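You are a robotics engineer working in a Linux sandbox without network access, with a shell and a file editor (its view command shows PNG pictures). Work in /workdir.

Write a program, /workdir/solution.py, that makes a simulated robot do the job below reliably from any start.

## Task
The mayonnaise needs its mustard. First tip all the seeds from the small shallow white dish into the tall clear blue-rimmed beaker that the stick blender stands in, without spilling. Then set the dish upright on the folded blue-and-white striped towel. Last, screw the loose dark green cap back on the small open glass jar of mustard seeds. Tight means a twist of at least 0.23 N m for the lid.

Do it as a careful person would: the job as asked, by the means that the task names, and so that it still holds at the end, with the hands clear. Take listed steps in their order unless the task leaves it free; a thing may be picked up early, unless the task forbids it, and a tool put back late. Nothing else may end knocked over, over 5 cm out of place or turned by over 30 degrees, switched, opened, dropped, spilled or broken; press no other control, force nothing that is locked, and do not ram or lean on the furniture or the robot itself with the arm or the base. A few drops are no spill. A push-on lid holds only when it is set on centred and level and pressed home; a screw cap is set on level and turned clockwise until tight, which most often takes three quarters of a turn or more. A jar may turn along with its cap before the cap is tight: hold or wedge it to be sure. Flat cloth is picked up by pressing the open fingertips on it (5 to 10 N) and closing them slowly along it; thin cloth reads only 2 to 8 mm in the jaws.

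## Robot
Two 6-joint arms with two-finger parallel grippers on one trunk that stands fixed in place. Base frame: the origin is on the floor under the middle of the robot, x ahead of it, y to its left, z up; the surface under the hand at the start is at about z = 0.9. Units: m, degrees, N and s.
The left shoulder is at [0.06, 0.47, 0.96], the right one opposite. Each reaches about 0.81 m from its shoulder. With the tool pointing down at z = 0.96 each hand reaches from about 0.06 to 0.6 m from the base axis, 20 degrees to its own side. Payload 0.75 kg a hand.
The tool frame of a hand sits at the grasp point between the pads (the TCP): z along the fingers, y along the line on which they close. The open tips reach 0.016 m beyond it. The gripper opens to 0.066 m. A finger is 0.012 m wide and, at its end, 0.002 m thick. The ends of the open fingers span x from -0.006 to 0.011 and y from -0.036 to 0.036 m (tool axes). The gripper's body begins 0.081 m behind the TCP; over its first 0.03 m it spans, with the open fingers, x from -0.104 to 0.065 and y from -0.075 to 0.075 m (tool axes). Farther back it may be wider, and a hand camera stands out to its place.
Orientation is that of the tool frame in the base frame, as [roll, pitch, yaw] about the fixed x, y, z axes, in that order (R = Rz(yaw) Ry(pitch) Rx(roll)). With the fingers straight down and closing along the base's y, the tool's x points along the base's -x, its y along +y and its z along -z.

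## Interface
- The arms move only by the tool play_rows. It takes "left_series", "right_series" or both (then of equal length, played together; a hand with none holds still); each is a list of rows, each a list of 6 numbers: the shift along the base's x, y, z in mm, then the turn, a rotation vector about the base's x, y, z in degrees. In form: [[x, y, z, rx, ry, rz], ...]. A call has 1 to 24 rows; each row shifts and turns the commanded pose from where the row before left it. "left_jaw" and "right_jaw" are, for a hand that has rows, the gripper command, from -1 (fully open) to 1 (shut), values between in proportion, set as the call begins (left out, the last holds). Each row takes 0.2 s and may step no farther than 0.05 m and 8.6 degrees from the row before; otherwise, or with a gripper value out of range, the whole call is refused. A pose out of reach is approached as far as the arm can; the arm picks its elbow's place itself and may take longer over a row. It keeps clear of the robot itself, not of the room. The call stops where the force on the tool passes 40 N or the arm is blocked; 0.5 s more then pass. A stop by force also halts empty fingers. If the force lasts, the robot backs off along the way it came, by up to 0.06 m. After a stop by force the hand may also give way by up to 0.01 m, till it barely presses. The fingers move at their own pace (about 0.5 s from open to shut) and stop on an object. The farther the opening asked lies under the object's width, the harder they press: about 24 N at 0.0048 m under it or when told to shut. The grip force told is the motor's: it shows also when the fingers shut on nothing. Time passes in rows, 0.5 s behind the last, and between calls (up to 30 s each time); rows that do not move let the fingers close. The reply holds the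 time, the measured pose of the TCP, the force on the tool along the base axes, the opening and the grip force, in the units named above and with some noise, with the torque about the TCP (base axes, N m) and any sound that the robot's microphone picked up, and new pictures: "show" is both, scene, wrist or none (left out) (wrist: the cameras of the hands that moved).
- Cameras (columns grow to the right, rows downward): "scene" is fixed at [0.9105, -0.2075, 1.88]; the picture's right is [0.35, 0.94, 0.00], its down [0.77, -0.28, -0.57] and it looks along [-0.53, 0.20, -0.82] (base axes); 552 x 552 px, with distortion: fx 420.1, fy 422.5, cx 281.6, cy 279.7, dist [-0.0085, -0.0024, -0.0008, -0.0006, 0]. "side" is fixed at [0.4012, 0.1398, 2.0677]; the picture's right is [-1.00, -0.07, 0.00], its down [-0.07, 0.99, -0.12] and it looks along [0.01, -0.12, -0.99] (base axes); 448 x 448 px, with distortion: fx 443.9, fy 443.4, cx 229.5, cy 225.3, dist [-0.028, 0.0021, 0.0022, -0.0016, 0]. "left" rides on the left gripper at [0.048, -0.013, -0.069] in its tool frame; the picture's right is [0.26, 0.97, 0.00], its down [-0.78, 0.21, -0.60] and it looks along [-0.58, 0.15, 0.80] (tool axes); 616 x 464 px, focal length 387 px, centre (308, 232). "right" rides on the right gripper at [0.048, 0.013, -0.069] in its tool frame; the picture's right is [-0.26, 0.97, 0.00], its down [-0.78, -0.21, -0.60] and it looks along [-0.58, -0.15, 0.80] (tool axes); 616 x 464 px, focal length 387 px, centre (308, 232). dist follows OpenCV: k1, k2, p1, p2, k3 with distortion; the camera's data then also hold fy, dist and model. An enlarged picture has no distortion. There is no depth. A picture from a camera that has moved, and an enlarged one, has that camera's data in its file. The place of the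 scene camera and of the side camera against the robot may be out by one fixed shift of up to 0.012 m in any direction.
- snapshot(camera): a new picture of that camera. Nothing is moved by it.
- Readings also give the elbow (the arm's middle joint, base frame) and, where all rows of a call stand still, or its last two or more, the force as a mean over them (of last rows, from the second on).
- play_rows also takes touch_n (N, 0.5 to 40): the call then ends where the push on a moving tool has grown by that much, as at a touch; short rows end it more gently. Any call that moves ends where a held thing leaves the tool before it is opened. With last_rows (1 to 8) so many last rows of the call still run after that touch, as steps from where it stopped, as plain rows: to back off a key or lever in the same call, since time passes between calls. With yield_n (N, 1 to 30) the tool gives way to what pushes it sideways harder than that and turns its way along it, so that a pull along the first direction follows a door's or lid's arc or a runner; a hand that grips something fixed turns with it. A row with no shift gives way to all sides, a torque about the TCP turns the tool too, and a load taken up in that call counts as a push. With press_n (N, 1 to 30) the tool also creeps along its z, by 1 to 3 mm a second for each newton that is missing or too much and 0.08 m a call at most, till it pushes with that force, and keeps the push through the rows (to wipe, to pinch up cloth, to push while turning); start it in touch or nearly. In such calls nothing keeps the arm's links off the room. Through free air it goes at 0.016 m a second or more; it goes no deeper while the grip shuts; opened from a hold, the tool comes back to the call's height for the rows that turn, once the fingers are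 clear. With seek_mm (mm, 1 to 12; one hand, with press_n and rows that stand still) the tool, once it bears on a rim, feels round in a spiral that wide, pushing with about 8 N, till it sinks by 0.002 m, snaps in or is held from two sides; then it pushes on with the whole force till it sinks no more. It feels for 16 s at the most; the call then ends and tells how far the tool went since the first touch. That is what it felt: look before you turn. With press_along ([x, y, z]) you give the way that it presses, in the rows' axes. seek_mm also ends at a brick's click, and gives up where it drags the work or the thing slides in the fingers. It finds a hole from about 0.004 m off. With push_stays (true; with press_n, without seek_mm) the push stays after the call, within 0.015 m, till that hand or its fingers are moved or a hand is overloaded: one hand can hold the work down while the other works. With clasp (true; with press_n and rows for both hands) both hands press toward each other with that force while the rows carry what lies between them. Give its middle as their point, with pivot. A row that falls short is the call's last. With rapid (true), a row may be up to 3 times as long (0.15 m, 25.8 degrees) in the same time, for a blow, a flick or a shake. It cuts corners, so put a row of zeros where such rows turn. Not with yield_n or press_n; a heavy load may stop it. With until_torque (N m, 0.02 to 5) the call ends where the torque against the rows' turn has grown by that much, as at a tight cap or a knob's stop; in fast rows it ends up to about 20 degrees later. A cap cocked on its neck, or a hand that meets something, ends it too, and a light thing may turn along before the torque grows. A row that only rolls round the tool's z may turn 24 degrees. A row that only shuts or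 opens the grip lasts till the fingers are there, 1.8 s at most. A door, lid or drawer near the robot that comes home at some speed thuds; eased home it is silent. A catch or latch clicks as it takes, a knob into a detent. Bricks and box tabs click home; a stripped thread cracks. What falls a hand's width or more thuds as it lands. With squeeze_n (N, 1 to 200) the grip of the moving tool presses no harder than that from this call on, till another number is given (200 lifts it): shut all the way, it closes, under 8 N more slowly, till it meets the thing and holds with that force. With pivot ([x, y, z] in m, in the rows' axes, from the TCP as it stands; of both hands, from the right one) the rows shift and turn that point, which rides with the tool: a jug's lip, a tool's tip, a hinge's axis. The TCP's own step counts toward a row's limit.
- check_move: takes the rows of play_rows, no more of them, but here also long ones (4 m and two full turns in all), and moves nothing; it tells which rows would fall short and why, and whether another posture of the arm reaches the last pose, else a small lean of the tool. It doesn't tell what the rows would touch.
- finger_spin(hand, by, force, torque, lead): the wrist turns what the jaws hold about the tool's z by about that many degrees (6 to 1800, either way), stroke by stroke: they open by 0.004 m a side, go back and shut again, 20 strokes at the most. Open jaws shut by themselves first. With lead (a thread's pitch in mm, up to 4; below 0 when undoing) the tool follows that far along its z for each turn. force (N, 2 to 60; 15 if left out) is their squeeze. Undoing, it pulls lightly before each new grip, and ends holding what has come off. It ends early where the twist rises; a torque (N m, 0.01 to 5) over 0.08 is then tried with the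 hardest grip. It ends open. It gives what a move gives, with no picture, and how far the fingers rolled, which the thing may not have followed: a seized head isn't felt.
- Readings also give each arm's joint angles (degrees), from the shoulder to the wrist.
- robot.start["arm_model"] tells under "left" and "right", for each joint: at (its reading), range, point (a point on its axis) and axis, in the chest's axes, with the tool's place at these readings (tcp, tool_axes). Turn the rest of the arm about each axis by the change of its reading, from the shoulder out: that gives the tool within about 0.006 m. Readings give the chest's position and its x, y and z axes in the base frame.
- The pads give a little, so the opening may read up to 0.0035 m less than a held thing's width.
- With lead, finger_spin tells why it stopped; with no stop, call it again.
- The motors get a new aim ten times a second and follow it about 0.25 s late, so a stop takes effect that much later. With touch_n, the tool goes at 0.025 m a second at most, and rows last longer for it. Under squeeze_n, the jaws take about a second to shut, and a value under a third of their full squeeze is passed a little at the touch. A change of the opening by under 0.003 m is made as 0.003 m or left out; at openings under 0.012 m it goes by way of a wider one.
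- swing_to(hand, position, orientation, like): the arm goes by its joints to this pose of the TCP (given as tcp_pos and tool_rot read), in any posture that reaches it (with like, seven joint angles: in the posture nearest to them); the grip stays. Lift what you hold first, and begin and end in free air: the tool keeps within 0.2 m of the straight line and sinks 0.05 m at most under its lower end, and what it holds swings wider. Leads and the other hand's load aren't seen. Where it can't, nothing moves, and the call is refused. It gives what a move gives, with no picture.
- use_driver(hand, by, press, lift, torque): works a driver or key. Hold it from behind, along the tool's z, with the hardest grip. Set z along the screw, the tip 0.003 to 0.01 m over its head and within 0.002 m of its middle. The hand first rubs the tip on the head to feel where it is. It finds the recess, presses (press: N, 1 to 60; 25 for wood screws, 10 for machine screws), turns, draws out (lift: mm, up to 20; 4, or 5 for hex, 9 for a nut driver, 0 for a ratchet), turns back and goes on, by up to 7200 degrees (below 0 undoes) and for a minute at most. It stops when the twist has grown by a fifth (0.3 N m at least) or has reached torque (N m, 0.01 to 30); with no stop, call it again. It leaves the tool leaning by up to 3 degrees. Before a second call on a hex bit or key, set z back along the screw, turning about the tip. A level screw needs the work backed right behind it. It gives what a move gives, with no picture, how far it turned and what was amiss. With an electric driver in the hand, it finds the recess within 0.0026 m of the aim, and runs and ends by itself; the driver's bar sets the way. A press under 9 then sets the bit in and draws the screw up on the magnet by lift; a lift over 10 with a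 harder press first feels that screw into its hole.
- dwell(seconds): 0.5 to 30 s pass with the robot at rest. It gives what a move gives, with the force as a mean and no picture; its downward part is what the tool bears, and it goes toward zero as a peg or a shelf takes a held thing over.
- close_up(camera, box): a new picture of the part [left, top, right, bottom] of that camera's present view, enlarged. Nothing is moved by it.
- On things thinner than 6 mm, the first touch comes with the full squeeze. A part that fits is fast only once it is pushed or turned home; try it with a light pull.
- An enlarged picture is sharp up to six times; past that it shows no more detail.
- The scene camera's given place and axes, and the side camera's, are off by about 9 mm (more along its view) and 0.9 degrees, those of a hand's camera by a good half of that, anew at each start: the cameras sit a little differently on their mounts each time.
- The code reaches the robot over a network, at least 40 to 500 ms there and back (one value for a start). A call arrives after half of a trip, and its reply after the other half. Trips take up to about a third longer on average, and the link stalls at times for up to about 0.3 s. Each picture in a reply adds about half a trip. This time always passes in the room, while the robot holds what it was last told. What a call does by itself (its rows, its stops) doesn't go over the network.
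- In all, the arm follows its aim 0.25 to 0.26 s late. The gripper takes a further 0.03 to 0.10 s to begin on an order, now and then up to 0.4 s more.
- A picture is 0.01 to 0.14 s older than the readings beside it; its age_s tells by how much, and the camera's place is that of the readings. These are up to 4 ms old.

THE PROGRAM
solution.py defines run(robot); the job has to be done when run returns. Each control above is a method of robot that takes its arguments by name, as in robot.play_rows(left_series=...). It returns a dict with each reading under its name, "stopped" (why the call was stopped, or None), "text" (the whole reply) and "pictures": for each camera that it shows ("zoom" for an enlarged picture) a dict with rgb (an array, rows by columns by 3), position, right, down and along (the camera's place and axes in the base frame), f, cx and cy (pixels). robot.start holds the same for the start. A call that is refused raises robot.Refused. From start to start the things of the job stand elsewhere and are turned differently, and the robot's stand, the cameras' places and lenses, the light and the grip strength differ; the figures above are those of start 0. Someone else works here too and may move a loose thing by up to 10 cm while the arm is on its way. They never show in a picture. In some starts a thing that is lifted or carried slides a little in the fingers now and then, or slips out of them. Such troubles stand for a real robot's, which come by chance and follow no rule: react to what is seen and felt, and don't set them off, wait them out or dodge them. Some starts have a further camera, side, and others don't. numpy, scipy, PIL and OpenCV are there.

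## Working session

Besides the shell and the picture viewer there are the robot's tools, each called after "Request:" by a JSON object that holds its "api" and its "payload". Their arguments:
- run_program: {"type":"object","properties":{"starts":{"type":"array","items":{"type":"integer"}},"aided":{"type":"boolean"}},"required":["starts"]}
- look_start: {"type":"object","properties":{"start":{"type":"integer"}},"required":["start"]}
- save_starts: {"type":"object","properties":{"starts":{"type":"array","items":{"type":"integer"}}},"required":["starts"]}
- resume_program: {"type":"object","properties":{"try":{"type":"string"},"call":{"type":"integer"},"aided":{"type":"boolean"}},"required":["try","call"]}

Start 0 reads:
clock: 0.0
left_tcp_pos: [0.3007, 0.4703, 1.1576]
left_tool_rot: [-180.0, -0.4, 179.9]
left_contact_force: [0.0, 0.1, 0.4]
left_moment: [0.0, 0.0, -0.01]
left_width: 0.0659
left_grip_force: 0.0
left_joint angles: [-0.1, -19.2, 0.0, 90.8, 0.0, 108.8, -0.2]
left_elbow: [0.018, 0.4699, 1.2631]
right_tcp_pos: [0.3008, -0.4696, 1.1581]
right_tool_rot: [179.9, -0.4, 179.9]
right_contact_force: [-0.4, 0.6, 0.0]
right_moment: [0.02, -0.03, -0.03]
right_width: 0.0659
right_grip_force: 0.1
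right_joint angles: [0.0, -19.2, 0.0, 90.8, 0.1, 108.9, 0.1]
right_elbow: [0.0182, -0.4699, 1.2629]
chest position: [-0.0, 0.0, 0.96]
chest axes: [[1.0, 0.0, 0.0], [0.0, 1.0, 0.0], [0.0, 0.0, 1.0]]
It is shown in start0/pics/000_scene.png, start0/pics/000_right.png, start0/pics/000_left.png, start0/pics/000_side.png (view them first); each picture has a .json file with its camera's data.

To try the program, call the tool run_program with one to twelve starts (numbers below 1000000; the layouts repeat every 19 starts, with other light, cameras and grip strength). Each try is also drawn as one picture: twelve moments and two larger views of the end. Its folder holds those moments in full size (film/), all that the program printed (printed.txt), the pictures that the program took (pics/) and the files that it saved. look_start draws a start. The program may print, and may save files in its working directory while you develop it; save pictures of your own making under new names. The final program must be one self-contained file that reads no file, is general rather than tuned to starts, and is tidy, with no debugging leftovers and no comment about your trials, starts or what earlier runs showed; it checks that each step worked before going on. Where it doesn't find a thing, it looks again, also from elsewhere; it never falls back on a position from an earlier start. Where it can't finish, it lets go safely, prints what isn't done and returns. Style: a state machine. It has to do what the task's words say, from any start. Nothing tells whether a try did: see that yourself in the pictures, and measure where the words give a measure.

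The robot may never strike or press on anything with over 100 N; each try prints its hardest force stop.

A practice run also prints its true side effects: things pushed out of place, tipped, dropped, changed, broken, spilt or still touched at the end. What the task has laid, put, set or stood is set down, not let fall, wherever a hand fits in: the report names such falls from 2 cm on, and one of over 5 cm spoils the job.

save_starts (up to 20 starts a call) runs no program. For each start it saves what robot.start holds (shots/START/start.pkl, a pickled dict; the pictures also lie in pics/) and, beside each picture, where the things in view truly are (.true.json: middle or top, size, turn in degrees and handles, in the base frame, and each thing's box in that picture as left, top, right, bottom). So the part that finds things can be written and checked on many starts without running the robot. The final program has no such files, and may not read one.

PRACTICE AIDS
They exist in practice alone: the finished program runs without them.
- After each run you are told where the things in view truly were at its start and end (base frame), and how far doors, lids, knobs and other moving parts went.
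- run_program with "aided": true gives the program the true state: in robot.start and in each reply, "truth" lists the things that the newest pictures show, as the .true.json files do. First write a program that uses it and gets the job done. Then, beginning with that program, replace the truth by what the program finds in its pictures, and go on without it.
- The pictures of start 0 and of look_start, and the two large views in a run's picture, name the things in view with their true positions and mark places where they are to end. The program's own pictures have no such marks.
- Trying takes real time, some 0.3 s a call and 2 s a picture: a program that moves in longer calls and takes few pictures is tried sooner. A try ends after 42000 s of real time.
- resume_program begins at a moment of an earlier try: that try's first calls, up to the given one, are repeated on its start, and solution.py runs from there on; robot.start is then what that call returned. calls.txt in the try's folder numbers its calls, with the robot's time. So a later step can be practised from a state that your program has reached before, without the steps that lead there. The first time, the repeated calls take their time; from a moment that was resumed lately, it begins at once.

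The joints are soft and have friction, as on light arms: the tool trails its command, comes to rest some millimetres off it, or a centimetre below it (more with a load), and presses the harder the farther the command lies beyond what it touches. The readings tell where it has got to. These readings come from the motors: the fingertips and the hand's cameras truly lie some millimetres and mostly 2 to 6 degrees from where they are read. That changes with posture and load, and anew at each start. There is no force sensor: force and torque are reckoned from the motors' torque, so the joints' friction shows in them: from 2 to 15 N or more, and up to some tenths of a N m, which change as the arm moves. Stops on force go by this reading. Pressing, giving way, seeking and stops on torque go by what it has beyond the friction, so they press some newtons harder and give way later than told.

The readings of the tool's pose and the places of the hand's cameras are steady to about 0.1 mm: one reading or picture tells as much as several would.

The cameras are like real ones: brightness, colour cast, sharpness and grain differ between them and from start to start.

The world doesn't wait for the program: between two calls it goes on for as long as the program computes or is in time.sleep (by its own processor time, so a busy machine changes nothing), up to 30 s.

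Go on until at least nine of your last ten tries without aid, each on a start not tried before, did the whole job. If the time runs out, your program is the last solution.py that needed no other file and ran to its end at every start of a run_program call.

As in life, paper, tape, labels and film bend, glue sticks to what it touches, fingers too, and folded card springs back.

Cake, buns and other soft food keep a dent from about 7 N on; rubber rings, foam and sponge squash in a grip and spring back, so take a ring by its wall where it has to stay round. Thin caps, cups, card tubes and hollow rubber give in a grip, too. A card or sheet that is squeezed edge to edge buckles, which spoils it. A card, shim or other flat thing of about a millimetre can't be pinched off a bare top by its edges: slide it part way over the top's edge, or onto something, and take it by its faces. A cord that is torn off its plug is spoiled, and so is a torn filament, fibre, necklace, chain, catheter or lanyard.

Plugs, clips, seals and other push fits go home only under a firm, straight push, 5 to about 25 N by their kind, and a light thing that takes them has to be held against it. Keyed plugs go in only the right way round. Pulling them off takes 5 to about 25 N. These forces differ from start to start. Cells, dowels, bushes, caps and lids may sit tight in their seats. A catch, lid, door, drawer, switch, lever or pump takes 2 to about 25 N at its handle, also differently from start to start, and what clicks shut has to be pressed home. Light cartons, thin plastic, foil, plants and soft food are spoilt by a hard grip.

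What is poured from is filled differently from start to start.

```bash
cd /workdir; ls -laR . | head -50; cat start0/pics/*.json; nproc; free -g; python3 -V
```

```text
.:
total 16
drwxr-xr-x  4 agent agent 4096 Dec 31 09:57 .
drwxr-xr-x 22 root  root  4096 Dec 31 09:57 ..
drwxr-xr-x  2 agent agent 4096 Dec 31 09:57 pics
drwxr-xr-x  3 agent agent 4096 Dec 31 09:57 start0

./pics:
total 8
drwxr-xr-x 2 agent agent 4096 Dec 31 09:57 .
drwxr-xr-x 4 agent agent 4096 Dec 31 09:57 ..

./start0:
total 12
drwxr-xr-x 3 agent agent 4096 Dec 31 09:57 .
drwxr-xr-x 4 agent agent 4096 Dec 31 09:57 ..
drwxr-xr-x 2 agent agent 4096 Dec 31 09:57 pics

./start0/pics:
total 1420
drwxr-xr-x 2 agent agent   4096 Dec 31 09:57 .
drwxr-xr-x 3 agent agent   4096 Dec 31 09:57 ..
-rw-r--r-- 1 agent agent    196 Jan  1  1970 000_left.json
-rw-r--r-- 1 agent agent 331392 Jan  1  1970 000_left.png
-rw-r--r-- 1 agent agent    199 Jan  1  1970 000_right.json
-rw-r--r-- 1 agent agent 368461 Jan  1  1970 000_right.png
-rw-r--r-- 1 agent agent    277 Jan  1  1970 000_scene.json
-rw-r--r-- 1 agent agent 405220 Jan  1  1970 000_scene.png
-rw-r--r-- 1 agent agent    277 Jan  1  1970 000_side.json
-rw-r--r-- 1 agent agent 321323 Jan  1  1970 000_side.png
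{"position": [0.2535, 0.4579, 1.2273], "right": [-0.2551, 0.9669, 0.0029], "down": [0.7804, 0.2042, 0.591], "along": [0.5709, 0.153, -0.8066], "f": 387.2, "cx": 308.0, "cy": 232.0, "age_s": 0.043}{"position": [0.2534, -0.4573, 1.2285], "right": [0.2577, 0.9662, 0.0003], "down": [0.7795, -0.2081, 0.5908], "along": [0.5709, -0.152, -0.8069], "f": 387.2, "cx": 308.0, "cy": 232.0, "age_s": 0.033}{"position": [0.9105, -0.2075, 1.88], "right": [0.3452, 0.9385, 0.0], "down": [0.7713, -0.2837, -0.5698], "along": [-0.5347, 0.1967, -0.8218], "f": 420.1, "cx": 281.6, "cy": 279.7, "fy": 422.5, "dist": [-0.0085, -0.0024, -0.0008, -0.0006, 0], "model": "radial", "age_s": 0.125}{"position": [0.4012, 0.1398, 2.0677], "right": [-0.9973, -0.0728, 0.0], "down": [-0.0723, 0.9903, -0.1187], "along": [0.0086, -0.1184, -0.9929], "f": 443.9, "cx": 229.5, "cy": 225.3, "fy": 443.4, "dist": [-0.028, 0.0021, 0.0022, -0.0016, 0], "model": "radial", "age_s": 0.095}2
               total        used        free      shared  buff/cache   available
Mem:               3           0           3           0           0           3
Swap:              0           0           0
Python 3.13.15
```

View /workdir/start0/pics/000_scene.png

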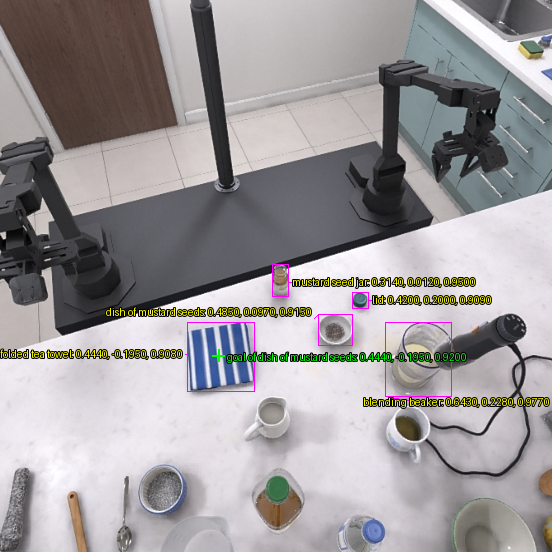

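View /workdir/start0/pics/000_side.png

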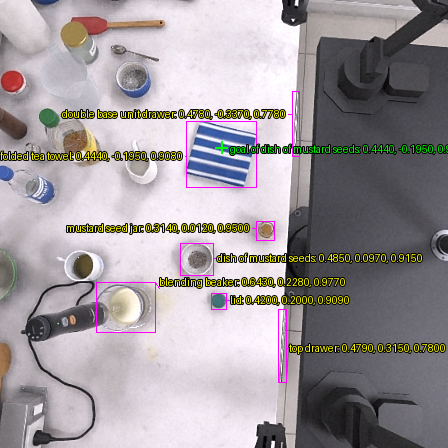

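View /workdir/start0/pics/000_left.png

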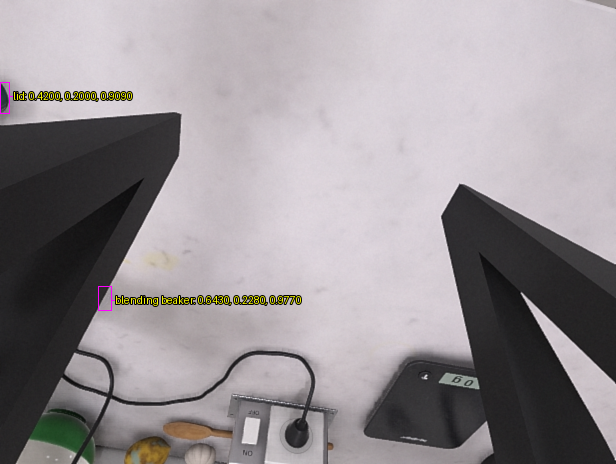

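View /workdir/start0/pics/000_right.png

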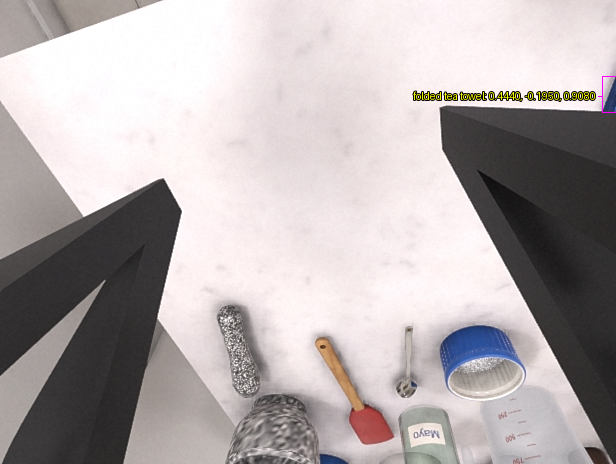

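Request:
{"api": "save_starts", "payload": {"starts": [0,1,2,3,4,5,6,7,8,9,10,11,12,13,14,15,16,17,18]}}

```text
shots/0: start.pkl, pics/000_scene.true.json, pics/000_right.true.json, pics/000_left.true.json, pics/000_side.true.json
shots/1: start.pkl, pics/000_scene.true.json, pics/000_right.true.json, pics/000_left.true.json, pics/000_side.true.json
shots/2: start.pkl, pics/000_scene.true.json, pics/000_right.true.json, pics/000_left.true.json, pics/000_side.true.json
shots/3: start.pkl, pics/000_scene.true.json, pics/000_right.true.json, pics/000_left.true.json, pics/000_side.true.json
shots/4: start.pkl, pics/000_scene.true.json, pics/000_right.true.json, pics/000_left.true.json, pics/000_side.true.json
shots/5: start.pkl, pics/000_scene.true.json, pics/000_right.true.json, pics/000_left.true.json, pics/000_side.true.json
shots/6: start.pkl, pics/000_scene.true.json, pics/000_right.true.json, pics/000_left.true.json, pics/000_side.true.json
shots/7: start.pkl, pics/000_scene.true.json, pics/000_right.true.json, pics/000_left.true.json, pics/000_side.true.json
shots/8: start.pkl, pics/000_scene.true.json, pics/000_right.true.json, pics/000_left.true.json, pics/000_side.true.json
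shots/9: start.pkl, pics/000_scene.true.json, pics/000_right.true.json, pics/000_left.true.json, pics/000_side.true.json
shots/10: start.pkl, pics/000_scene.true.json, pics/000_right.true.json, pics/000_left.true.json, pics/000_side.true.json
shots/11: start.pkl, pics/000_scene.true.json, pics/000_right.true.json, pics/000_left.true.json, pics/000_side.true.json
shots/12: start.pkl, pics/000_scene.true.json, pics/000_right.true.json, pics/000_left.true.json, pics/000_side.true.json
shots/13: start.pkl, pics/000_scene.true.json, pics/000_right.true.json, pics/000_left.true.json, pics/000_side.true.json
shots/14: start.pkl, pics/000_scene.true.json, pics/000_right.true.json, pics/000_left.true.json, pics/000_side.true.json
shots/15: start.pkl, pics/000_scene.true.json, pics/000_right.true.json, pics/000_left.true.json, pics/000_side.true.json
shots/16: start.pkl, pics/000_scene.true.json, pics/000_right.true.json, pics/000_left.true.json, pics/000_side.true.json
shots/17: start.pkl, pics/000_scene.true.json, pics/000_right.true.json, pics/000_left.true.json, pics/000_side.true.json
shots/18: start.pkl, pics/000_scene.true.json, pics/000_right.true.json, pics/000_left.true.json, pics/000_side.true.json
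```

```bash
cd /workdir; ls; pip list 2>/dev/null
```

```text
pics
shots
start0
```

```bash
cd /workdir; ls shots/0/pics; cat shots/0/pics/000_scene.true.json; echo; cat shots/0/pics/000_side.true.json; echo; python3 -c "
import pickle
d=pickle.load(open('shots/0/start.pkl','rb'))
for k,v in d.items():
    if k=='pictures':
        for c,p in v.items(): print(c,{a:(b if a!='rgb' else b.shape) for a,b in p.items()})
    else: print(k,repr(v))
import numpy,scipy,cv2,PIL
print(numpy.__version__,scipy.__version__,cv2.__version__,PIL.__version__)
"; python3 -c "import torch" ; python3 -c "import sklearn"; python3 -c "import matplotlib"; python3 -c "import numba"; which gcc g++ cc
```

```text
000_left.json
000_left.png
000_left.true.json
000_right.json
000_right.png
000_right.true.json
000_scene.json
000_scene.png
000_scene.true.json
000_side.json
000_side.png
000_side.true.json
{"time_s": 0.0, "things": [{"name": "dish of mustard seeds", "centre": [0.485, 0.097, 0.915], "size": [0.085, 0.083, 0.03], "yaw": 118.0, "tilt": 0, "foot_top_z": [0.9, 0.93], "box": [318, 314, 352, 345]}, {"name": "blending beaker", "centre": [0.643, 0.228, 0.977], "size": [0.118, 0.118, 0.154], "yaw": -90.0, "tilt": 0, "foot_top_z": [0.9, 1.054], "box": [385, 322, 451, 396]}, {"name": "folded tea towel", "centre": [0.444, -0.195, 0.908], "size": [0.158, 0.164, 0.017], "yaw": 80.0, "tilt": 0, "foot_top_z": [0.899, 0.917], "box": [187, 322, 254, 391]}, {"name": "mustard seed jar", "centre": [0.314, 0.012, 0.95], "size": [0.043, 0.043, 0.1], "yaw": 101.0, "tilt": 0, "foot_top_z": [0.9, 1.0], "box": [272, 264, 288, 296]}, {"name": "lid", "centre": [0.42, 0.2, 0.909], "size": [0.039, 0.039, 0.018], "yaw": -90.0, "tilt": 0, "foot_top_z": [0.9, 0.918], "box": [352, 292, 368, 308]}, {"name": "double base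 unit drawer", "centre": [0.478, -0.337, 0.778], "handles": [[0.234, -0.337, 0.797]], "moves": "slides", "axis": [-1.0, 0.0, 0.0], "now": 0.0, "shut_open": [0.0, 0.475]}, {"name": "top drawer", "centre": [0.479, 0.315, 0.78], "handles": [[0.234, 0.315, 0.797]], "moves": "slides", "axis": [-1.0, 0.0, 0.0], "now": 0.0, "shut_open": [0.0, 0.475]}]}
{"time_s": 0.0, "things": [{"name": "dish of mustard seeds", "centre": [0.485, 0.097, 0.915], "size": [0.085, 0.083, 0.03], "yaw": 118.0, "tilt": 0, "foot_top_z": [0.9, 0.93], "box": [180, 243, 213, 275]}, {"name": "blending beaker", "centre": [0.643, 0.228, 0.977], "size": [0.118, 0.118, 0.154], "yaw": -90.0, "tilt": 0, "foot_top_z": [0.9, 1.054], "box": [96, 282, 155, 332]}, {"name": "folded tea towel", "centre": [0.444, -0.195, 0.908], "size": [0.158, 0.164, 0.017], "yaw": 80.0, "tilt": 0, "foot_top_z": [0.899, 0.917], "box": [186, 121, 256, 187]}, {"name": "mustard seed jar", "centre": [0.314, 0.012, 0.95], "size": [0.043, 0.043, 0.1], "yaw": 101.0, "tilt": 0, "foot_top_z": [0.9, 1.0], "box": [256, 221, 274, 240]}, {"name": "lid", "centre": [0.42, 0.2, 0.909], "size": [0.039, 0.039, 0.018], "yaw": -90.0, "tilt": 0, "foot_top_z": [0.9, 0.918], "box": [211, 293, 226, 309]}, {"name": "double base unit drawer", "centre": [0.478, -0.337, 0.778], "handles": [[0.234, -0.337, 0.797]], "moves": "slides", "axis": [-1.0, 0.0, 0.0], "now": 0.0, "shut_open": [0.0, 0.475], "box": [292, 91, 299, 156]}, {"name": "top drawer", "centre": [0.479, 0.315, 0.78], "handles": [[0.234, 0.315, 0.797]], "moves": "slides", "axis": [-1.0, 0.0, 0.0], "now": 0.0, "shut_open": [0.0, 0.475], "box": [278, 309, 286, 382]}]}
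stopped None
text 'clock: 0.0\nleft_tcp_pos: [0.3007, 0.4703, 1.1576]\nleft_tool_rot: [-180.0, -0.4, 179.9]\nleft_contact_force: [0.0, 0.1, 0.4]\nleft_moment: [0.0, 0.0, -0.01]\nleft_width: 0.0659\nleft_grip_force: 0.0\nleft_joint angles: [-0.1, -19.2, 0.0, 90.8, 0.0, 108.8, -0.2]\nleft_elbow: [0.018, 0.4699, 1.2631]\nright_tcp_pos: [0.3008, -0.4696, 1.1581]\nright_tool_rot: [179.9, -0.4, 179.9]\nright_contact_force: [-0.4, 0.6, 0.0]\nright_moment: [0.02, -0.03, -0.03]\nright_width: 0.0659\nright_grip_force: 0.1\nright_joint angles: [0.0, -19.2, 0.0, 90.8, 0.1, 108.9, 0.1]\nright_elbow: [0.0182, -0.4699, 1.2629]\nchest position: [-0.0, 0.0, 0.96]\nchest axes: [[1.0, 0.0, 0.0], [0.0, 1.0, 0.0], [0.0, 0.0, 1.0]]'
clock 0.0
left_tcp_pos [0.3007, 0.4703, 1.1576]
left_tool_rot [-180.0, -0.4, 179.9]
left_contact_force [0.0, 0.1, 0.4]
left_moment [0.0, 0.0, -0.01]
left_width 0.0659
left_grip_force 0.0
left_joint angles [-0.1, -19.2, 0.0, 90.8, 0.0, 108.8, -0.2]
left_elbow [0.018, 0.4699, 1.2631]
right_tcp_pos [0.3008, -0.4696, 1.1581]
right_tool_rot [179.9, -0.4, 179.9]
right_contact_force [-0.4, 0.6, 0.0]
right_moment [0.02, -0.03, -0.03]
right_width 0.0659
right_grip_force 0.1
right_joint angles [0.0, -19.2, 0.0, 90.8, 0.1, 108.9, 0.1]
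right_elbow [0.0182, -0.4699, 1.2629]
chest position [-0.0, 0.0, 0.96]
chest axes [[1.0, 0.0, 0.0], [0.0, 1.0, 0.0], [0.0, 0.0, 1.0]]
scene {'position': array([ 0.9105, -0.2075,  1.88  ]), 'right': array([0.3452, 0.9385, 0.    ]), 'down': array([ 0.7713, -0.2837, -0.5698]), 'along': array([-0.5347,  0.1967, -0.8218]), 'f': 420.1, 'cx': 281.6, 'cy': 279.7, 'fy': 422.5, 'dist': array([-0.0085, -0.0024, -0.0008, -0.0006,  0.    ]), 'model': 'radial', 'age_s': 0.125, 'rgb': (552, 552, 3)}
right {'position': array([ 0.2534, -0.4573,  1.2285]), 'right': array([2.577e-01, 9.662e-01, 3.000e-04]), 'down': array([ 0.7795, -0.2081,  0.5908]), 'along': array([ 0.5709, -0.152 , -0.8069]), 'f': 387.2, 'cx': 308.0, 'cy': 232.0, 'age_s': 0.033, 'rgb': (464, 616, 3)}
left {'position': array([0.2535, 0.4579, 1.2273]), 'right': array([-0.2551,  0.9669,  0.0029]), 'down': array([0.7804, 0.2042, 0.591 ]), 'along': array([ 0.5709,  0.153 , -0.8066]), 'f': 387.2, 'cx': 308.0, 'cy': 232.0, 'age_s': 0.043, 'rgb': (464, 616, 3)}
side {'position': array([0.4012, 0.1398, 2.0677]), 'right': array([-0.9973, -0.0728,  0.    ]), 'down': array([-0.0723,  0.9903, -0.1187]), 'along': array([ 0.0086, -0.1184, -0.9929]), 'f': 443.9, 'cx': 229.5, 'cy': 225.3, 'fy': 443.4, 'dist': array([-0.028 ,  0.0021,  0.0022, -0.0016,  0.    ]), 'model': 'radial', 'age_s': 0.095, 'rgb': (448, 448, 3)}
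arm_model {'left': {'at': [-0.06, -19.2, 0.0, 90.83, -0.04, 108.85, -0.17], 'range': [[-175.0, 175.0], [-104.0, 70.0], [0.0, 0.0], [2.0, 178.0], [-175.0, 175.0], [-105.0, 126.0], [-175.0, 175.0]], 'point': [[0.06, 0.47, -0.048], [0.06, 0.47, 0.0], [0.06, 0.47, 0.0], [0.0176, 0.47, 0.3029], [0.2074, 0.4702, 0.3659], [0.3023, 0.4703, 0.3975], [0.3014, 0.4703, 0.2927]], 'axis': [[0.0, 0.0, -1.0], [-0.0011, 1.0, 0.0], [0.0, 0.0, 0.0], [-0.0011, 1.0, 0.0], [-0.949, -0.001, -0.3153], [-0.0013, 1.0, 0.0006], [0.0082, -0.0006, 1.0]], 'slides': [False, False, False, False, False, False, False], 'tcp': [0.3007, 0.4704, 0.1977], 'tool_axes': [[-1.0, 0.0009, 0.0074], [0.0009, 1.0, 0.0006], [-0.0074, 0.0006, -1.0]]}, 'right': {'at': [0.01, -19.2, 0.0, 90.77, 0.1, 108.88, 0.1], 'range': [[-175.0, 175.0], [-104.0, 70.0], [0.0, 0.0], [2.0, 178.0], [-175.0, 175.0], [-105.0, 126.0], [-175.0, 175.0]], 'point': [[0.06, -0.47, -0.0481], [0.06, -0.47, 0.0], [0.06, -0.47, 0.0], [0.0176, -0.47, 0.3029], [0.2073, -0.47, 0.3661], [0.3022, -0.4699, 0.3977], [0.3013, -0.4698, 0.293]], 'axis': [[0.0, 0.0, 1.0], [-0.0002, 1.0, 0.0], [0.0, 0.0, 0.0], [-0.0002, 1.0, 0.0], [0.9487, 0.0002, 0.3162], [-0.0008, 1.0, 0.0017], [-0.0078, 0.0017, -1.0]], 'slides': [False, False, False, False, False, False, False], 'tcp': [0.3007, -0.4696, 0.198], 'tool_axes': [[-1.0, 0.0018, 0.007], [0.0018, 1.0, 0.0017], [-0.007, 0.0017, -1.0]]}}
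2.3.5 1.16.1 4.12.0 12.3.0Traceback (most recent call last):
  File "<string>", line 1, in <module>
    import torch
ModuleNotFoundError: No module named 'torch'
Traceback (most recent call last):
  File "<string>", line 1, in <module>
    import sklearn
ModuleNotFoundError: No module named 'sklearn'
Traceback (most recent call last):
  File "<string>", line 1, in <module>
    import matplotlib
ModuleNotFoundError: No module named 'matplotlib'
Traceback (most recent call last):
  File "<string>", line 1, in <module>
    import numba
ModuleNotFoundError: No module named 'numba'
which: no gcc in (/usr/local/sbin:/usr/local/bin:/usr/sbin:/usr/bin:/sbin:/bin)
which: no g++ in (/usr/local/sbin:/usr/local/bin:/usr/sbin:/usr/bin:/sbin:/bin)
which: no cc in (/usr/local/sbin:/usr/local/bin:/usr/sbin:/usr/bin:/sbin:/bin)
```

```bash
cd /workdir; mkdir -p dev; cat > dev/lst.py <<'E'
import pickle,json,sys,glob,numpy as np
for s in map(int,sys.argv[1:]):
    d=pickle.load(open(f'shots/{s}/start.pkl','rb'))
    T={}
    for f in glob.glob(f'shots/{s}/pics/*.true.json'):
        for t in json.load(open(f))['things']: T[t['name']]=t
    print(s,list(d['pictures']),d['pictures']['scene']['position'],d['pictures']['scene']['rgb'].shape,d['pictures']['scene']['f'],'side' in d['pictures'] and (d['pictures']['side']['position'],d['pictures']['side']['f']), d['left_tcp_pos'],d['chest position'])
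    for n,t in T.items():
        if 'size' in t: print('    ',n,t['centre'],t['size'],t['yaw'],t['foot_top_z'])
E
python3 dev/lst.py $(seq 0 18)
python3 - <<'E'
import cv2,numpy as np
for k,(a,b) in enumerate([(0,9),(9,18)]):
    ims=[cv2.imread(f'/workdir/shots/{s}/pics/000_scene.png') for s in range(a,b)]
    ims=[cv2.resize(i,(552,552)) for i in ims]
    cv2.imwrite(f'/workdir/dev/m{k}.png',np.vstack([np.hstack(ims[i:i+3]) for i in (0,3,6)]))
E
```

```text
0 ['scene', 'right', 'left', 'side'] [ 0.9105 -0.2075  1.88  ] (552, 552, 3) 420.1 (array([0.4012, 0.1398, 2.0677]), 443.9) [0.3007, 0.4703, 1.1576] [-0.0, 0.0, 0.96]
     dish of mustard seeds [0.485, 0.097, 0.915] [0.085, 0.083, 0.03] 118.0 [0.9, 0.93]
     blending beaker [0.643, 0.228, 0.977] [0.118, 0.118, 0.154] -90.0 [0.9, 1.054]
     folded tea towel [0.444, -0.195, 0.908] [0.158, 0.164, 0.017] 80.0 [0.899, 0.917]
     mustard seed jar [0.314, 0.012, 0.95] [0.043, 0.043, 0.1] 101.0 [0.9, 1.0]
     lid [0.42, 0.2, 0.909] [0.039, 0.039, 0.018] -90.0 [0.9, 0.918]
1 ['scene', 'right', 'left', 'side'] [0.5919 0.9595 1.9479] (552, 552, 3) 737.8 (array([0.5418, 0.1931, 2.0407]), 495.5) [0.3001, 0.4706, 1.1579] [0.0001, 0.0001, 0.96]
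     dish of mustard seeds [0.455, 0.104, 0.915] [0.085, 0.083, 0.03] 178.0 [0.9, 0.93]
     blending beaker [0.643, 0.228, 0.977] [0.118, 0.118, 0.154] -90.0 [0.9, 1.054]
     folded tea towel [0.482, -0.12, 0.908] [0.158, 0.164, 0.017] -8.0 [0.899, 0.917]
     mustard seed jar [0.288, 0.015, 0.95] [0.043, 0.043, 0.1] -153.0 [0.9, 1.0]
     lid [0.42, 0.2, 0.909] [0.039, 0.039, 0.018] -90.0 [0.9, 0.918]
2 ['scene', 'right', 'left', 'side'] [0.2709 0.681  1.756 ] (552, 552, 3) 515.2 (array([ 0.4826, -0.0765,  2.0734]), 417.3) [0.3003, 0.4707, 1.1581] [0.0001, -0.0001, 0.96]
     dish of mustard seeds [0.464, 0.113, 0.915] [0.085, 0.083, 0.03] -144.0 [0.9, 0.93]
     blending beaker [0.643, 0.278, 0.977] [0.118, 0.118, 0.154] -90.0 [0.9, 1.054]
     folded tea towel [0.41, -0.136, 0.908] [0.158, 0.164, 0.017] -145.0 [0.899, 0.917]
     mustard seed jar [0.338, 0.052, 0.95] [0.043, 0.043, 0.1] 164.0 [0.9, 1.0]
     lid [0.42, 0.25, 0.909] [0.039, 0.039, 0.018] -90.0 [0.9, 0.918]
     blender shaft [0.67, 0.287, 1.0] [0.058, 0.057, 0.175] -70.0 [0.908, 1.092]
     pestle [0.63, -0.62, 0.919] [0.151, 0.039, 0.039] -10.0 [0.9, 0.939]
     stick blender [0.719, 0.304, 1.171] [0.054, 0.073, 0.182] -70.0 [1.074, 1.268]
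3 ['scene', 'right', 'left', 'side'] [0.5391 0.7244 1.6966] (552, 552, 3) 612.6 (array([0.0515, 0.0222, 2.0122]), 337.8) [0.3, 0.4703, 1.1581] [-0.0, 0.0001, 0.9601]
     dish of mustard seeds [0.478, 0.094, 0.915] [0.085, 0.083, 0.03] -9.0 [0.9, 0.93]
     blending beaker [0.643, 0.278, 0.977] [0.118, 0.118, 0.154] -90.0 [0.9, 1.054]
     folded tea towel [0.337, -0.087, 0.908] [0.158, 0.164, 0.017] 43.0 [0.899, 0.917]
     mustard seed jar [0.334, 0.106, 0.95] [0.043, 0.043, 0.1] 172.0 [0.9, 1.0]
     lid [0.42, 0.25, 0.909] [0.039, 0.039, 0.018] -90.0 [0.9, 0.918]
     blender shaft [0.67, 0.287, 1.0] [0.058, 0.057, 0.175] -70.0 [0.908, 1.092]
     stick blender [0.719, 0.304, 1.171] [0.054, 0.073, 0.182] -70.0 [1.074, 1.268]
     pestle [0.63, -0.62, 0.919] [0.151, 0.039, 0.039] -10.0 [0.9, 0.939]
4 ['scene', 'right', 'left', 'side'] [0.1265 0.5974 1.7976] (552, 552, 3) 547.0 (array([ 3.3750e-01, -1.2000e-03,  2.0835e+00]), 475.6) [0.3002, 0.4699, 1.158] [-0.0002, -0.0, 0.9602]
     dish of mustard seeds [0.44, 0.02, 0.915] [0.085, 0.083, 0.03] 179.0 [0.9, 0.93]
     blending beaker [0.643, 0.228, 0.977] [0.118, 0.118, 0.154] -90.0 [0.9, 1.054]
     folded tea towel [0.401, -0.237, 0.908] [0.158, 0.164, 0.017] -152.0 [0.899, 0.917]
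     mustard seed jar [0.484, 0.153, 0.95] [0.043, 0.043, 0.1] -161.0 [0.9, 1.0]
     lid [0.42, 0.2, 0.909] [0.039, 0.039, 0.018] -90.0 [0.9, 0.918]
5 ['scene', 'right', 'left', 'side'] [-0.1808  0.4827  1.649 ] (552, 552, 3) 512.8 (array([0.2324, 0.1409, 2.0572]), 443.6) [0.3006, 0.4701, 1.158] [0.0, 0.0002, 0.9603]
     dish of mustard seeds [0.5, 0.12, 0.915] [0.085, 0.083, 0.03] -90.0 [0.9, 0.93]
     blending beaker [0.643, 0.278, 0.977] [0.118, 0.118, 0.154] -90.0 [0.9, 1.054]
     folded tea towel [0.419, -0.163, 0.908] [0.158, 0.164, 0.017] -63.0 [0.899, 0.917]
     mustard seed jar [0.412, 0.105, 0.95] [0.043, 0.043, 0.1] 64.0 [0.9, 1.0]
     lid [0.42, 0.25, 0.909] [0.039, 0.039, 0.018] -90.0 [0.9, 0.918]
     blender shaft [0.67, 0.287, 1.0] [0.058, 0.057, 0.175] -70.0 [0.908, 1.092]
     pestle [0.63, -0.62, 0.919] [0.151, 0.039, 0.039] -10.0 [0.9, 0.939]
     stick blender [0.719, 0.304, 1.171] [0.054, 0.073, 0.182] -70.0 [1.074, 1.268]
6 ['scene', 'right', 'left', 'side'] [0.8656 0.9563 1.8402] (552, 552, 3) 737.8 (array([0.6834, 0.1327, 2.0253]), 354.9) [0.3006, 0.4704, 1.1584] [0.0, 0.0, 0.96]
     dish of mustard seeds [0.449, 0.107, 0.915] [0.085, 0.083, 0.03] 160.0 [0.9, 0.93]
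     blending beaker [0.643, 0.278, 0.977] [0.118, 0.118, 0.154] -90.0 [0.9, 1.054]
     folded tea towel [0.393, -0.179, 0.908] [0.158, 0.164, 0.017] -15.0 [0.899, 0.917]
     mustard seed jar [0.337, 0.205, 0.95] [0.043, 0.043, 0.1] 151.0 [0.9, 1.0]
     lid [0.42, 0.25, 0.909] [0.039, 0.039, 0.018] -90.0 [0.9, 0.918]
     blender shaft [0.67, 0.287, 1.0] [0.058, 0.057, 0.175] -70.0 [0.908, 1.092]
     stick blender [0.719, 0.304, 1.171] [0.054, 0.073, 0.182] -70.0 [1.074, 1.268]
     pestle [0.63, -0.62, 0.919] [0.151, 0.039, 0.039] -10.0 [0.9, 0.939]
7 ['scene', 'right', 'left', 'side'] [ 0.2707 -0.5224  1.9004] (552, 552, 3) 557.8 (array([0.3938, 0.0844, 2.0705]), 440.6) [0.3003, 0.4703, 1.158] [-0.0, -0.0001, 0.9599]
     dish of mustard seeds [0.441, 0.069, 0.915] [0.085, 0.083, 0.03] -88.0 [0.9, 0.93]
     blending beaker [0.643, 0.228, 0.977] [0.118, 0.118, 0.154] -90.0 [0.9, 1.054]
     folded tea towel [0.417, -0.156, 0.908] [0.158, 0.164, 0.017] -96.0 [0.899, 0.917]
     mustard seed jar [0.281, 0.176, 0.95] [0.043, 0.043, 0.1] 67.0 [0.9, 1.0]
     lid [0.42, 0.2, 0.909] [0.039, 0.039, 0.018] -90.0 [0.9, 0.918]
8 ['scene', 'right', 'left', 'side'] [ 0.9226 -0.7263  2.0555] (552, 552, 3) 682.3 (array([0.6531, 0.1183, 2.0376]), 352.6) [0.3006, 0.4698, 1.1583] [0.0, 0.0002, 0.9601]
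     dish of mustard seeds [0.493, 0.084, 0.915] [0.085, 0.083, 0.03] 0.0 [0.9, 0.93]
     blending beaker [0.643, 0.228, 0.977] [0.118, 0.118, 0.154] -90.0 [0.9, 1.054]
     folded tea towel [0.375, -0.107, 0.908] [0.158, 0.164, 0.017] 155.0 [0.899, 0.917]
     mustard seed jar [0.337, 0.128, 0.95] [0.043, 0.043, 0.1] 21.0 [0.9, 1.0]
     lid [0.42, 0.2, 0.909] [0.039, 0.039, 0.018] -90.0 [0.9, 0.918]
9 ['scene', 'right', 'left', 'side'] [ 0.4847 -0.7092  1.7303] (552, 552, 3) 495.8 (array([ 0.0433, -0.0079,  2.0135]), 336.5) [0.3, 0.4699, 1.1579] [0.0001, -0.0001, 0.9601]
     dish of mustard seeds [0.458, 0.095, 0.915] [0.085, 0.083, 0.03] 97.0 [0.9, 0.93]
     blending beaker [0.643, 0.278, 0.977] [0.118, 0.118, 0.154] -90.0 [0.9, 1.054]
     folded tea towel [0.387, -0.124, 0.908] [0.158, 0.164, 0.017] 40.0 [0.899, 0.917]
     mustard seed jar [0.313, 0.206, 0.95] [0.043, 0.043, 0.1] 139.0 [0.9, 1.0]
     lid [0.42, 0.25, 0.909] [0.039, 0.039, 0.018] -90.0 [0.9, 0.918]
     blender shaft [0.67, 0.287, 1.0] [0.058, 0.057, 0.175] -70.0 [0.908, 1.092]
     pestle [0.63, -0.62, 0.919] [0.151, 0.039, 0.039] -10.0 [0.9, 0.939]
     stick blender [0.719, 0.304, 1.171] [0.054, 0.073, 0.182] -70.0 [1.074, 1.268]
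10 ['scene', 'right', 'left', 'side'] [0.5325 0.6828 1.7626] (552, 552, 3) 646.8 (array([0.4678, 0.1145, 2.0757]), 455.3) [0.3006, 0.4703, 1.1577] [0.0, -0.0001, 0.96]
     dish of mustard seeds [0.469, 0.093, 0.915] [0.085, 0.083, 0.03] -117.0 [0.9, 0.93]
     blending beaker [0.643, 0.228, 0.977] [0.118, 0.118, 0.154] -90.0 [0.9, 1.054]
     folded tea towel [0.48, -0.111, 0.908] [0.158, 0.164, 0.017] -177.0 [0.899, 0.917]
     mustard seed jar [0.367, 0.085, 0.95] [0.043, 0.043, 0.1] 86.0 [0.9, 1.0]
     lid [0.42, 0.2, 0.909] [0.039, 0.039, 0.018] -90.0 [0.9, 0.918]
11 ['scene', 'right', 'left', 'side'] [-0.2295  0.701   2.0099] (552, 552, 3) 737.8 (array([0.2509, 0.3052, 2.0188]), 423.5) [0.3005, 0.4699, 1.1582] [0.0001, 0.0, 0.9601]
     dish of mustard seeds [0.48, 0.1, 0.915] [0.085, 0.083, 0.03] 5.0 [0.9, 0.93]
     blending beaker [0.643, 0.278, 0.977] [0.118, 0.118, 0.154] -90.0 [0.9, 1.054]
     folded tea towel [0.466, -0.151, 0.908] [0.158, 0.164, 0.017] 6.0 [0.899, 0.917]
     mustard seed jar [0.342, 0.075, 0.95] [0.043, 0.043, 0.1] -120.0 [0.9, 1.0]
     lid [0.42, 0.25, 0.909] [0.039, 0.039, 0.018] -90.0 [0.9, 0.918]
     blender shaft [0.67, 0.287, 1.0] [0.058, 0.057, 0.175] -70.0 [0.908, 1.092]
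     pestle [0.63, -0.62, 0.919] [0.151, 0.039, 0.039] -10.0 [0.9, 0.939]
     stick blender [0.719, 0.304, 1.171] [0.054, 0.073, 0.182] -70.0 [1.074, 1.268]
12 ['scene', 'right', 'left', 'side'] [ 0.2557 -0.6302  1.8117] (552, 552, 3) 530.1 (array([0.4864, 0.1396, 2.0719]), 406.5) [0.3004, 0.4699, 1.1585] [-0.0, 0.0, 0.9599]
     dish of mustard seeds [0.478, 0.093, 0.915] [0.085, 0.083, 0.03] -140.0 [0.9, 0.93]
     blending beaker [0.643, 0.228, 0.977] [0.118, 0.118, 0.154] -90.0 [0.9, 1.054]
     folded tea towel [0.372, -0.177, 0.908] [0.158, 0.164, 0.017] 160.0 [0.899, 0.917]
     mustard seed jar [0.41, -0.01, 0.95] [0.043, 0.043, 0.1] 12.0 [0.9, 1.0]
     lid [0.42, 0.2, 0.909] [0.039, 0.039, 0.018] -90.0 [0.9, 0.918]
13 ['scene', 'right', 'left', 'side'] [-0.1389  0.5117  1.7014] (552, 552, 3) 500.7 (array([-0.0207, -0.793 ,  1.3093]), 482.1) [0.3007, 0.4697, 1.1577] [0.0001, 0.0, 0.96]
     dish of mustard seeds [0.477, 0.125, 0.915] [0.085, 0.083, 0.03] -180.0 [0.9, 0.93]
     blending beaker [0.643, 0.228, 0.977] [0.118, 0.118, 0.154] -90.0 [0.9, 1.054]
     folded tea towel [0.339, -0.244, 0.908] [0.158, 0.164, 0.017] 174.0 [0.899, 0.917]
     mustard seed jar [0.362, -0.004, 0.95] [0.043, 0.043, 0.1] -80.0 [0.9, 1.0]
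     lid [0.42, 0.2, 0.909] [0.039, 0.039, 0.018] -90.0 [0.9, 0.918]
14 ['scene', 'right', 'left', 'side'] [-0.2026  0.5976  2.1   ] (552, 552, 3) 737.8 (array([ 0.4069, -0.0961,  2.0782]), 460.2) [0.3005, 0.4696, 1.1577] [-0.0001, 0.0001, 0.96]
     dish of mustard seeds [0.499, 0.083, 0.915] [0.085, 0.083, 0.03] 133.0 [0.9, 0.93]
     blending beaker [0.643, 0.228, 0.977] [0.118, 0.118, 0.154] -90.0 [0.9, 1.054]
     folded tea towel [0.411, -0.206, 0.908] [0.158, 0.164, 0.017] -94.0 [0.899, 0.917]
     mustard seed jar [0.355, 0.121, 0.95] [0.043, 0.043, 0.1] -142.0 [0.9, 1.0]
     lid [0.42, 0.2, 0.909] [0.039, 0.039, 0.018] -90.0 [0.9, 0.918]
15 ['scene', 'right', 'left', 'side'] [ 0.3975 -0.643   1.8159] (552, 552, 3) 572.3 (array([ 0.2956, -0.0281,  2.0763]), 372.7) [0.3003, 0.4695, 1.1582] [-0.0, -0.0, 0.9599]
     dish of mustard seeds [0.452, 0.158, 0.915] [0.085, 0.083, 0.03] -171.0 [0.9, 0.93]
     blending beaker [0.643, 0.278, 0.977] [0.118, 0.118, 0.154] -90.0 [0.9, 1.054]
     folded tea towel [0.341, -0.114, 0.908] [0.158, 0.164, 0.017] -62.0 [0.899, 0.917]
     mustard seed jar [0.357, 0.16, 0.95] [0.043, 0.043, 0.1] 128.0 [0.9, 1.0]
     lid [0.42, 0.25, 0.909] [0.039, 0.039, 0.018] -90.0 [0.9, 0.918]
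     blender shaft [0.67, 0.287, 1.0] [0.058, 0.057, 0.175] -70.0 [0.908, 1.092]
     stick blender [0.719, 0.304, 1.171] [0.054, 0.073, 0.182] -70.0 [1.074, 1.268]
     pestle [0.63, -0.62, 0.919] [0.151, 0.039, 0.039] -10.0 [0.9, 0.939]
16 ['scene', 'right', 'left', 'side'] [ 0.3475 -0.524   1.9081] (552, 552, 3) 592.0 (array([0.2951, 0.0792, 2.0692]), 464.2) [0.3004, 0.4699, 1.1579] [0.0, -0.0, 0.9599]
     dish of mustard seeds [0.5, 0.07, 0.915] [0.085, 0.083, 0.03] -90.0 [0.9, 0.93]
     blending beaker [0.643, 0.228, 0.977] [0.118, 0.118, 0.154] -90.0 [0.9, 1.054]
     folded tea towel [0.333, -0.101, 0.908] [0.158, 0.164, 0.017] 21.0 [0.899, 0.917]
     mustard seed jar [0.318, 0.101, 0.95] [0.043, 0.043, 0.1] 132.0 [0.9, 1.0]
     lid [0.42, 0.2, 0.909] [0.039, 0.039, 0.018] -90.0 [0.9, 0.918]
17 ['scene', 'right', 'left', 'side'] [ 0.426  -0.5752  1.8718] (552, 552, 3) 600.6 (array([0.5284, 0.0296, 2.0662]), 417.3) [0.3003, 0.4703, 1.1585] [-0.0001, -0.0001, 0.9601]
     dish of mustard seeds [0.43, 0.161, 0.915] [0.085, 0.083, 0.03] 15.0 [0.9, 0.93]
     blending beaker [0.643, 0.278, 0.977] [0.118, 0.118, 0.154] -90.0 [0.9, 1.054]
     folded tea towel [0.349, -0.068, 0.908] [0.158, 0.164, 0.017] -135.0 [0.899, 0.917]
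     mustard seed jar [0.293, 0.157, 0.95] [0.043, 0.043, 0.1] 101.0 [0.9, 1.0]
     lid [0.42, 0.25, 0.909] [0.039, 0.039, 0.018] -90.0 [0.9, 0.918]
     blender shaft [0.67, 0.287, 1.0] [0.058, 0.057, 0.175] -70.0 [0.908, 1.092]
     pestle [0.63, -0.62, 0.919] [0.151, 0.039, 0.039] -10.0 [0.9, 0.939]
     stick blender [0.719, 0.304, 1.171] [0.054, 0.073, 0.182] -70.0 [1.074, 1.268]
18 ['scene', 'right', 'left', 'side'] [-0.2497  0.4194  1.6391] (552, 552, 3) 511.2 (array([ 0.1718, -0.0799,  2.0498]), 380.4) [0.3001, 0.4698, 1.158] [-0.0001, 0.0001, 0.96]
     dish of mustard seeds [0.464, 0.104, 0.915] [0.085, 0.083, 0.03] 76.0 [0.9, 0.93]
     blending beaker [0.643, 0.278, 0.977] [0.118, 0.118, 0.154] -90.0 [0.9, 1.054]
     folded tea towel [0.365, -0.128, 0.908] [0.158, 0.164, 0.017] 20.0 [0.899, 0.917]
     mustard seed jar [0.368, 0.138, 0.95] [0.043, 0.043, 0.1] 143.0 [0.9, 1.0]
     lid [0.42, 0.25, 0.909] [0.039, 0.039, 0.018] -90.0 [0.9, 0.918]
     blender shaft [0.67, 0.287, 1.0] [0.058, 0.057, 0.175] -70.0 [0.908, 1.092]
     pestle [0.63, -0.62, 0.919] [0.151, 0.039, 0.039] -10.0 [0.9, 0.939]
     stick blender [0.719, 0.304, 1.171] [0.054, 0.073, 0.182] -70.0 [1.074, 1.268]
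```

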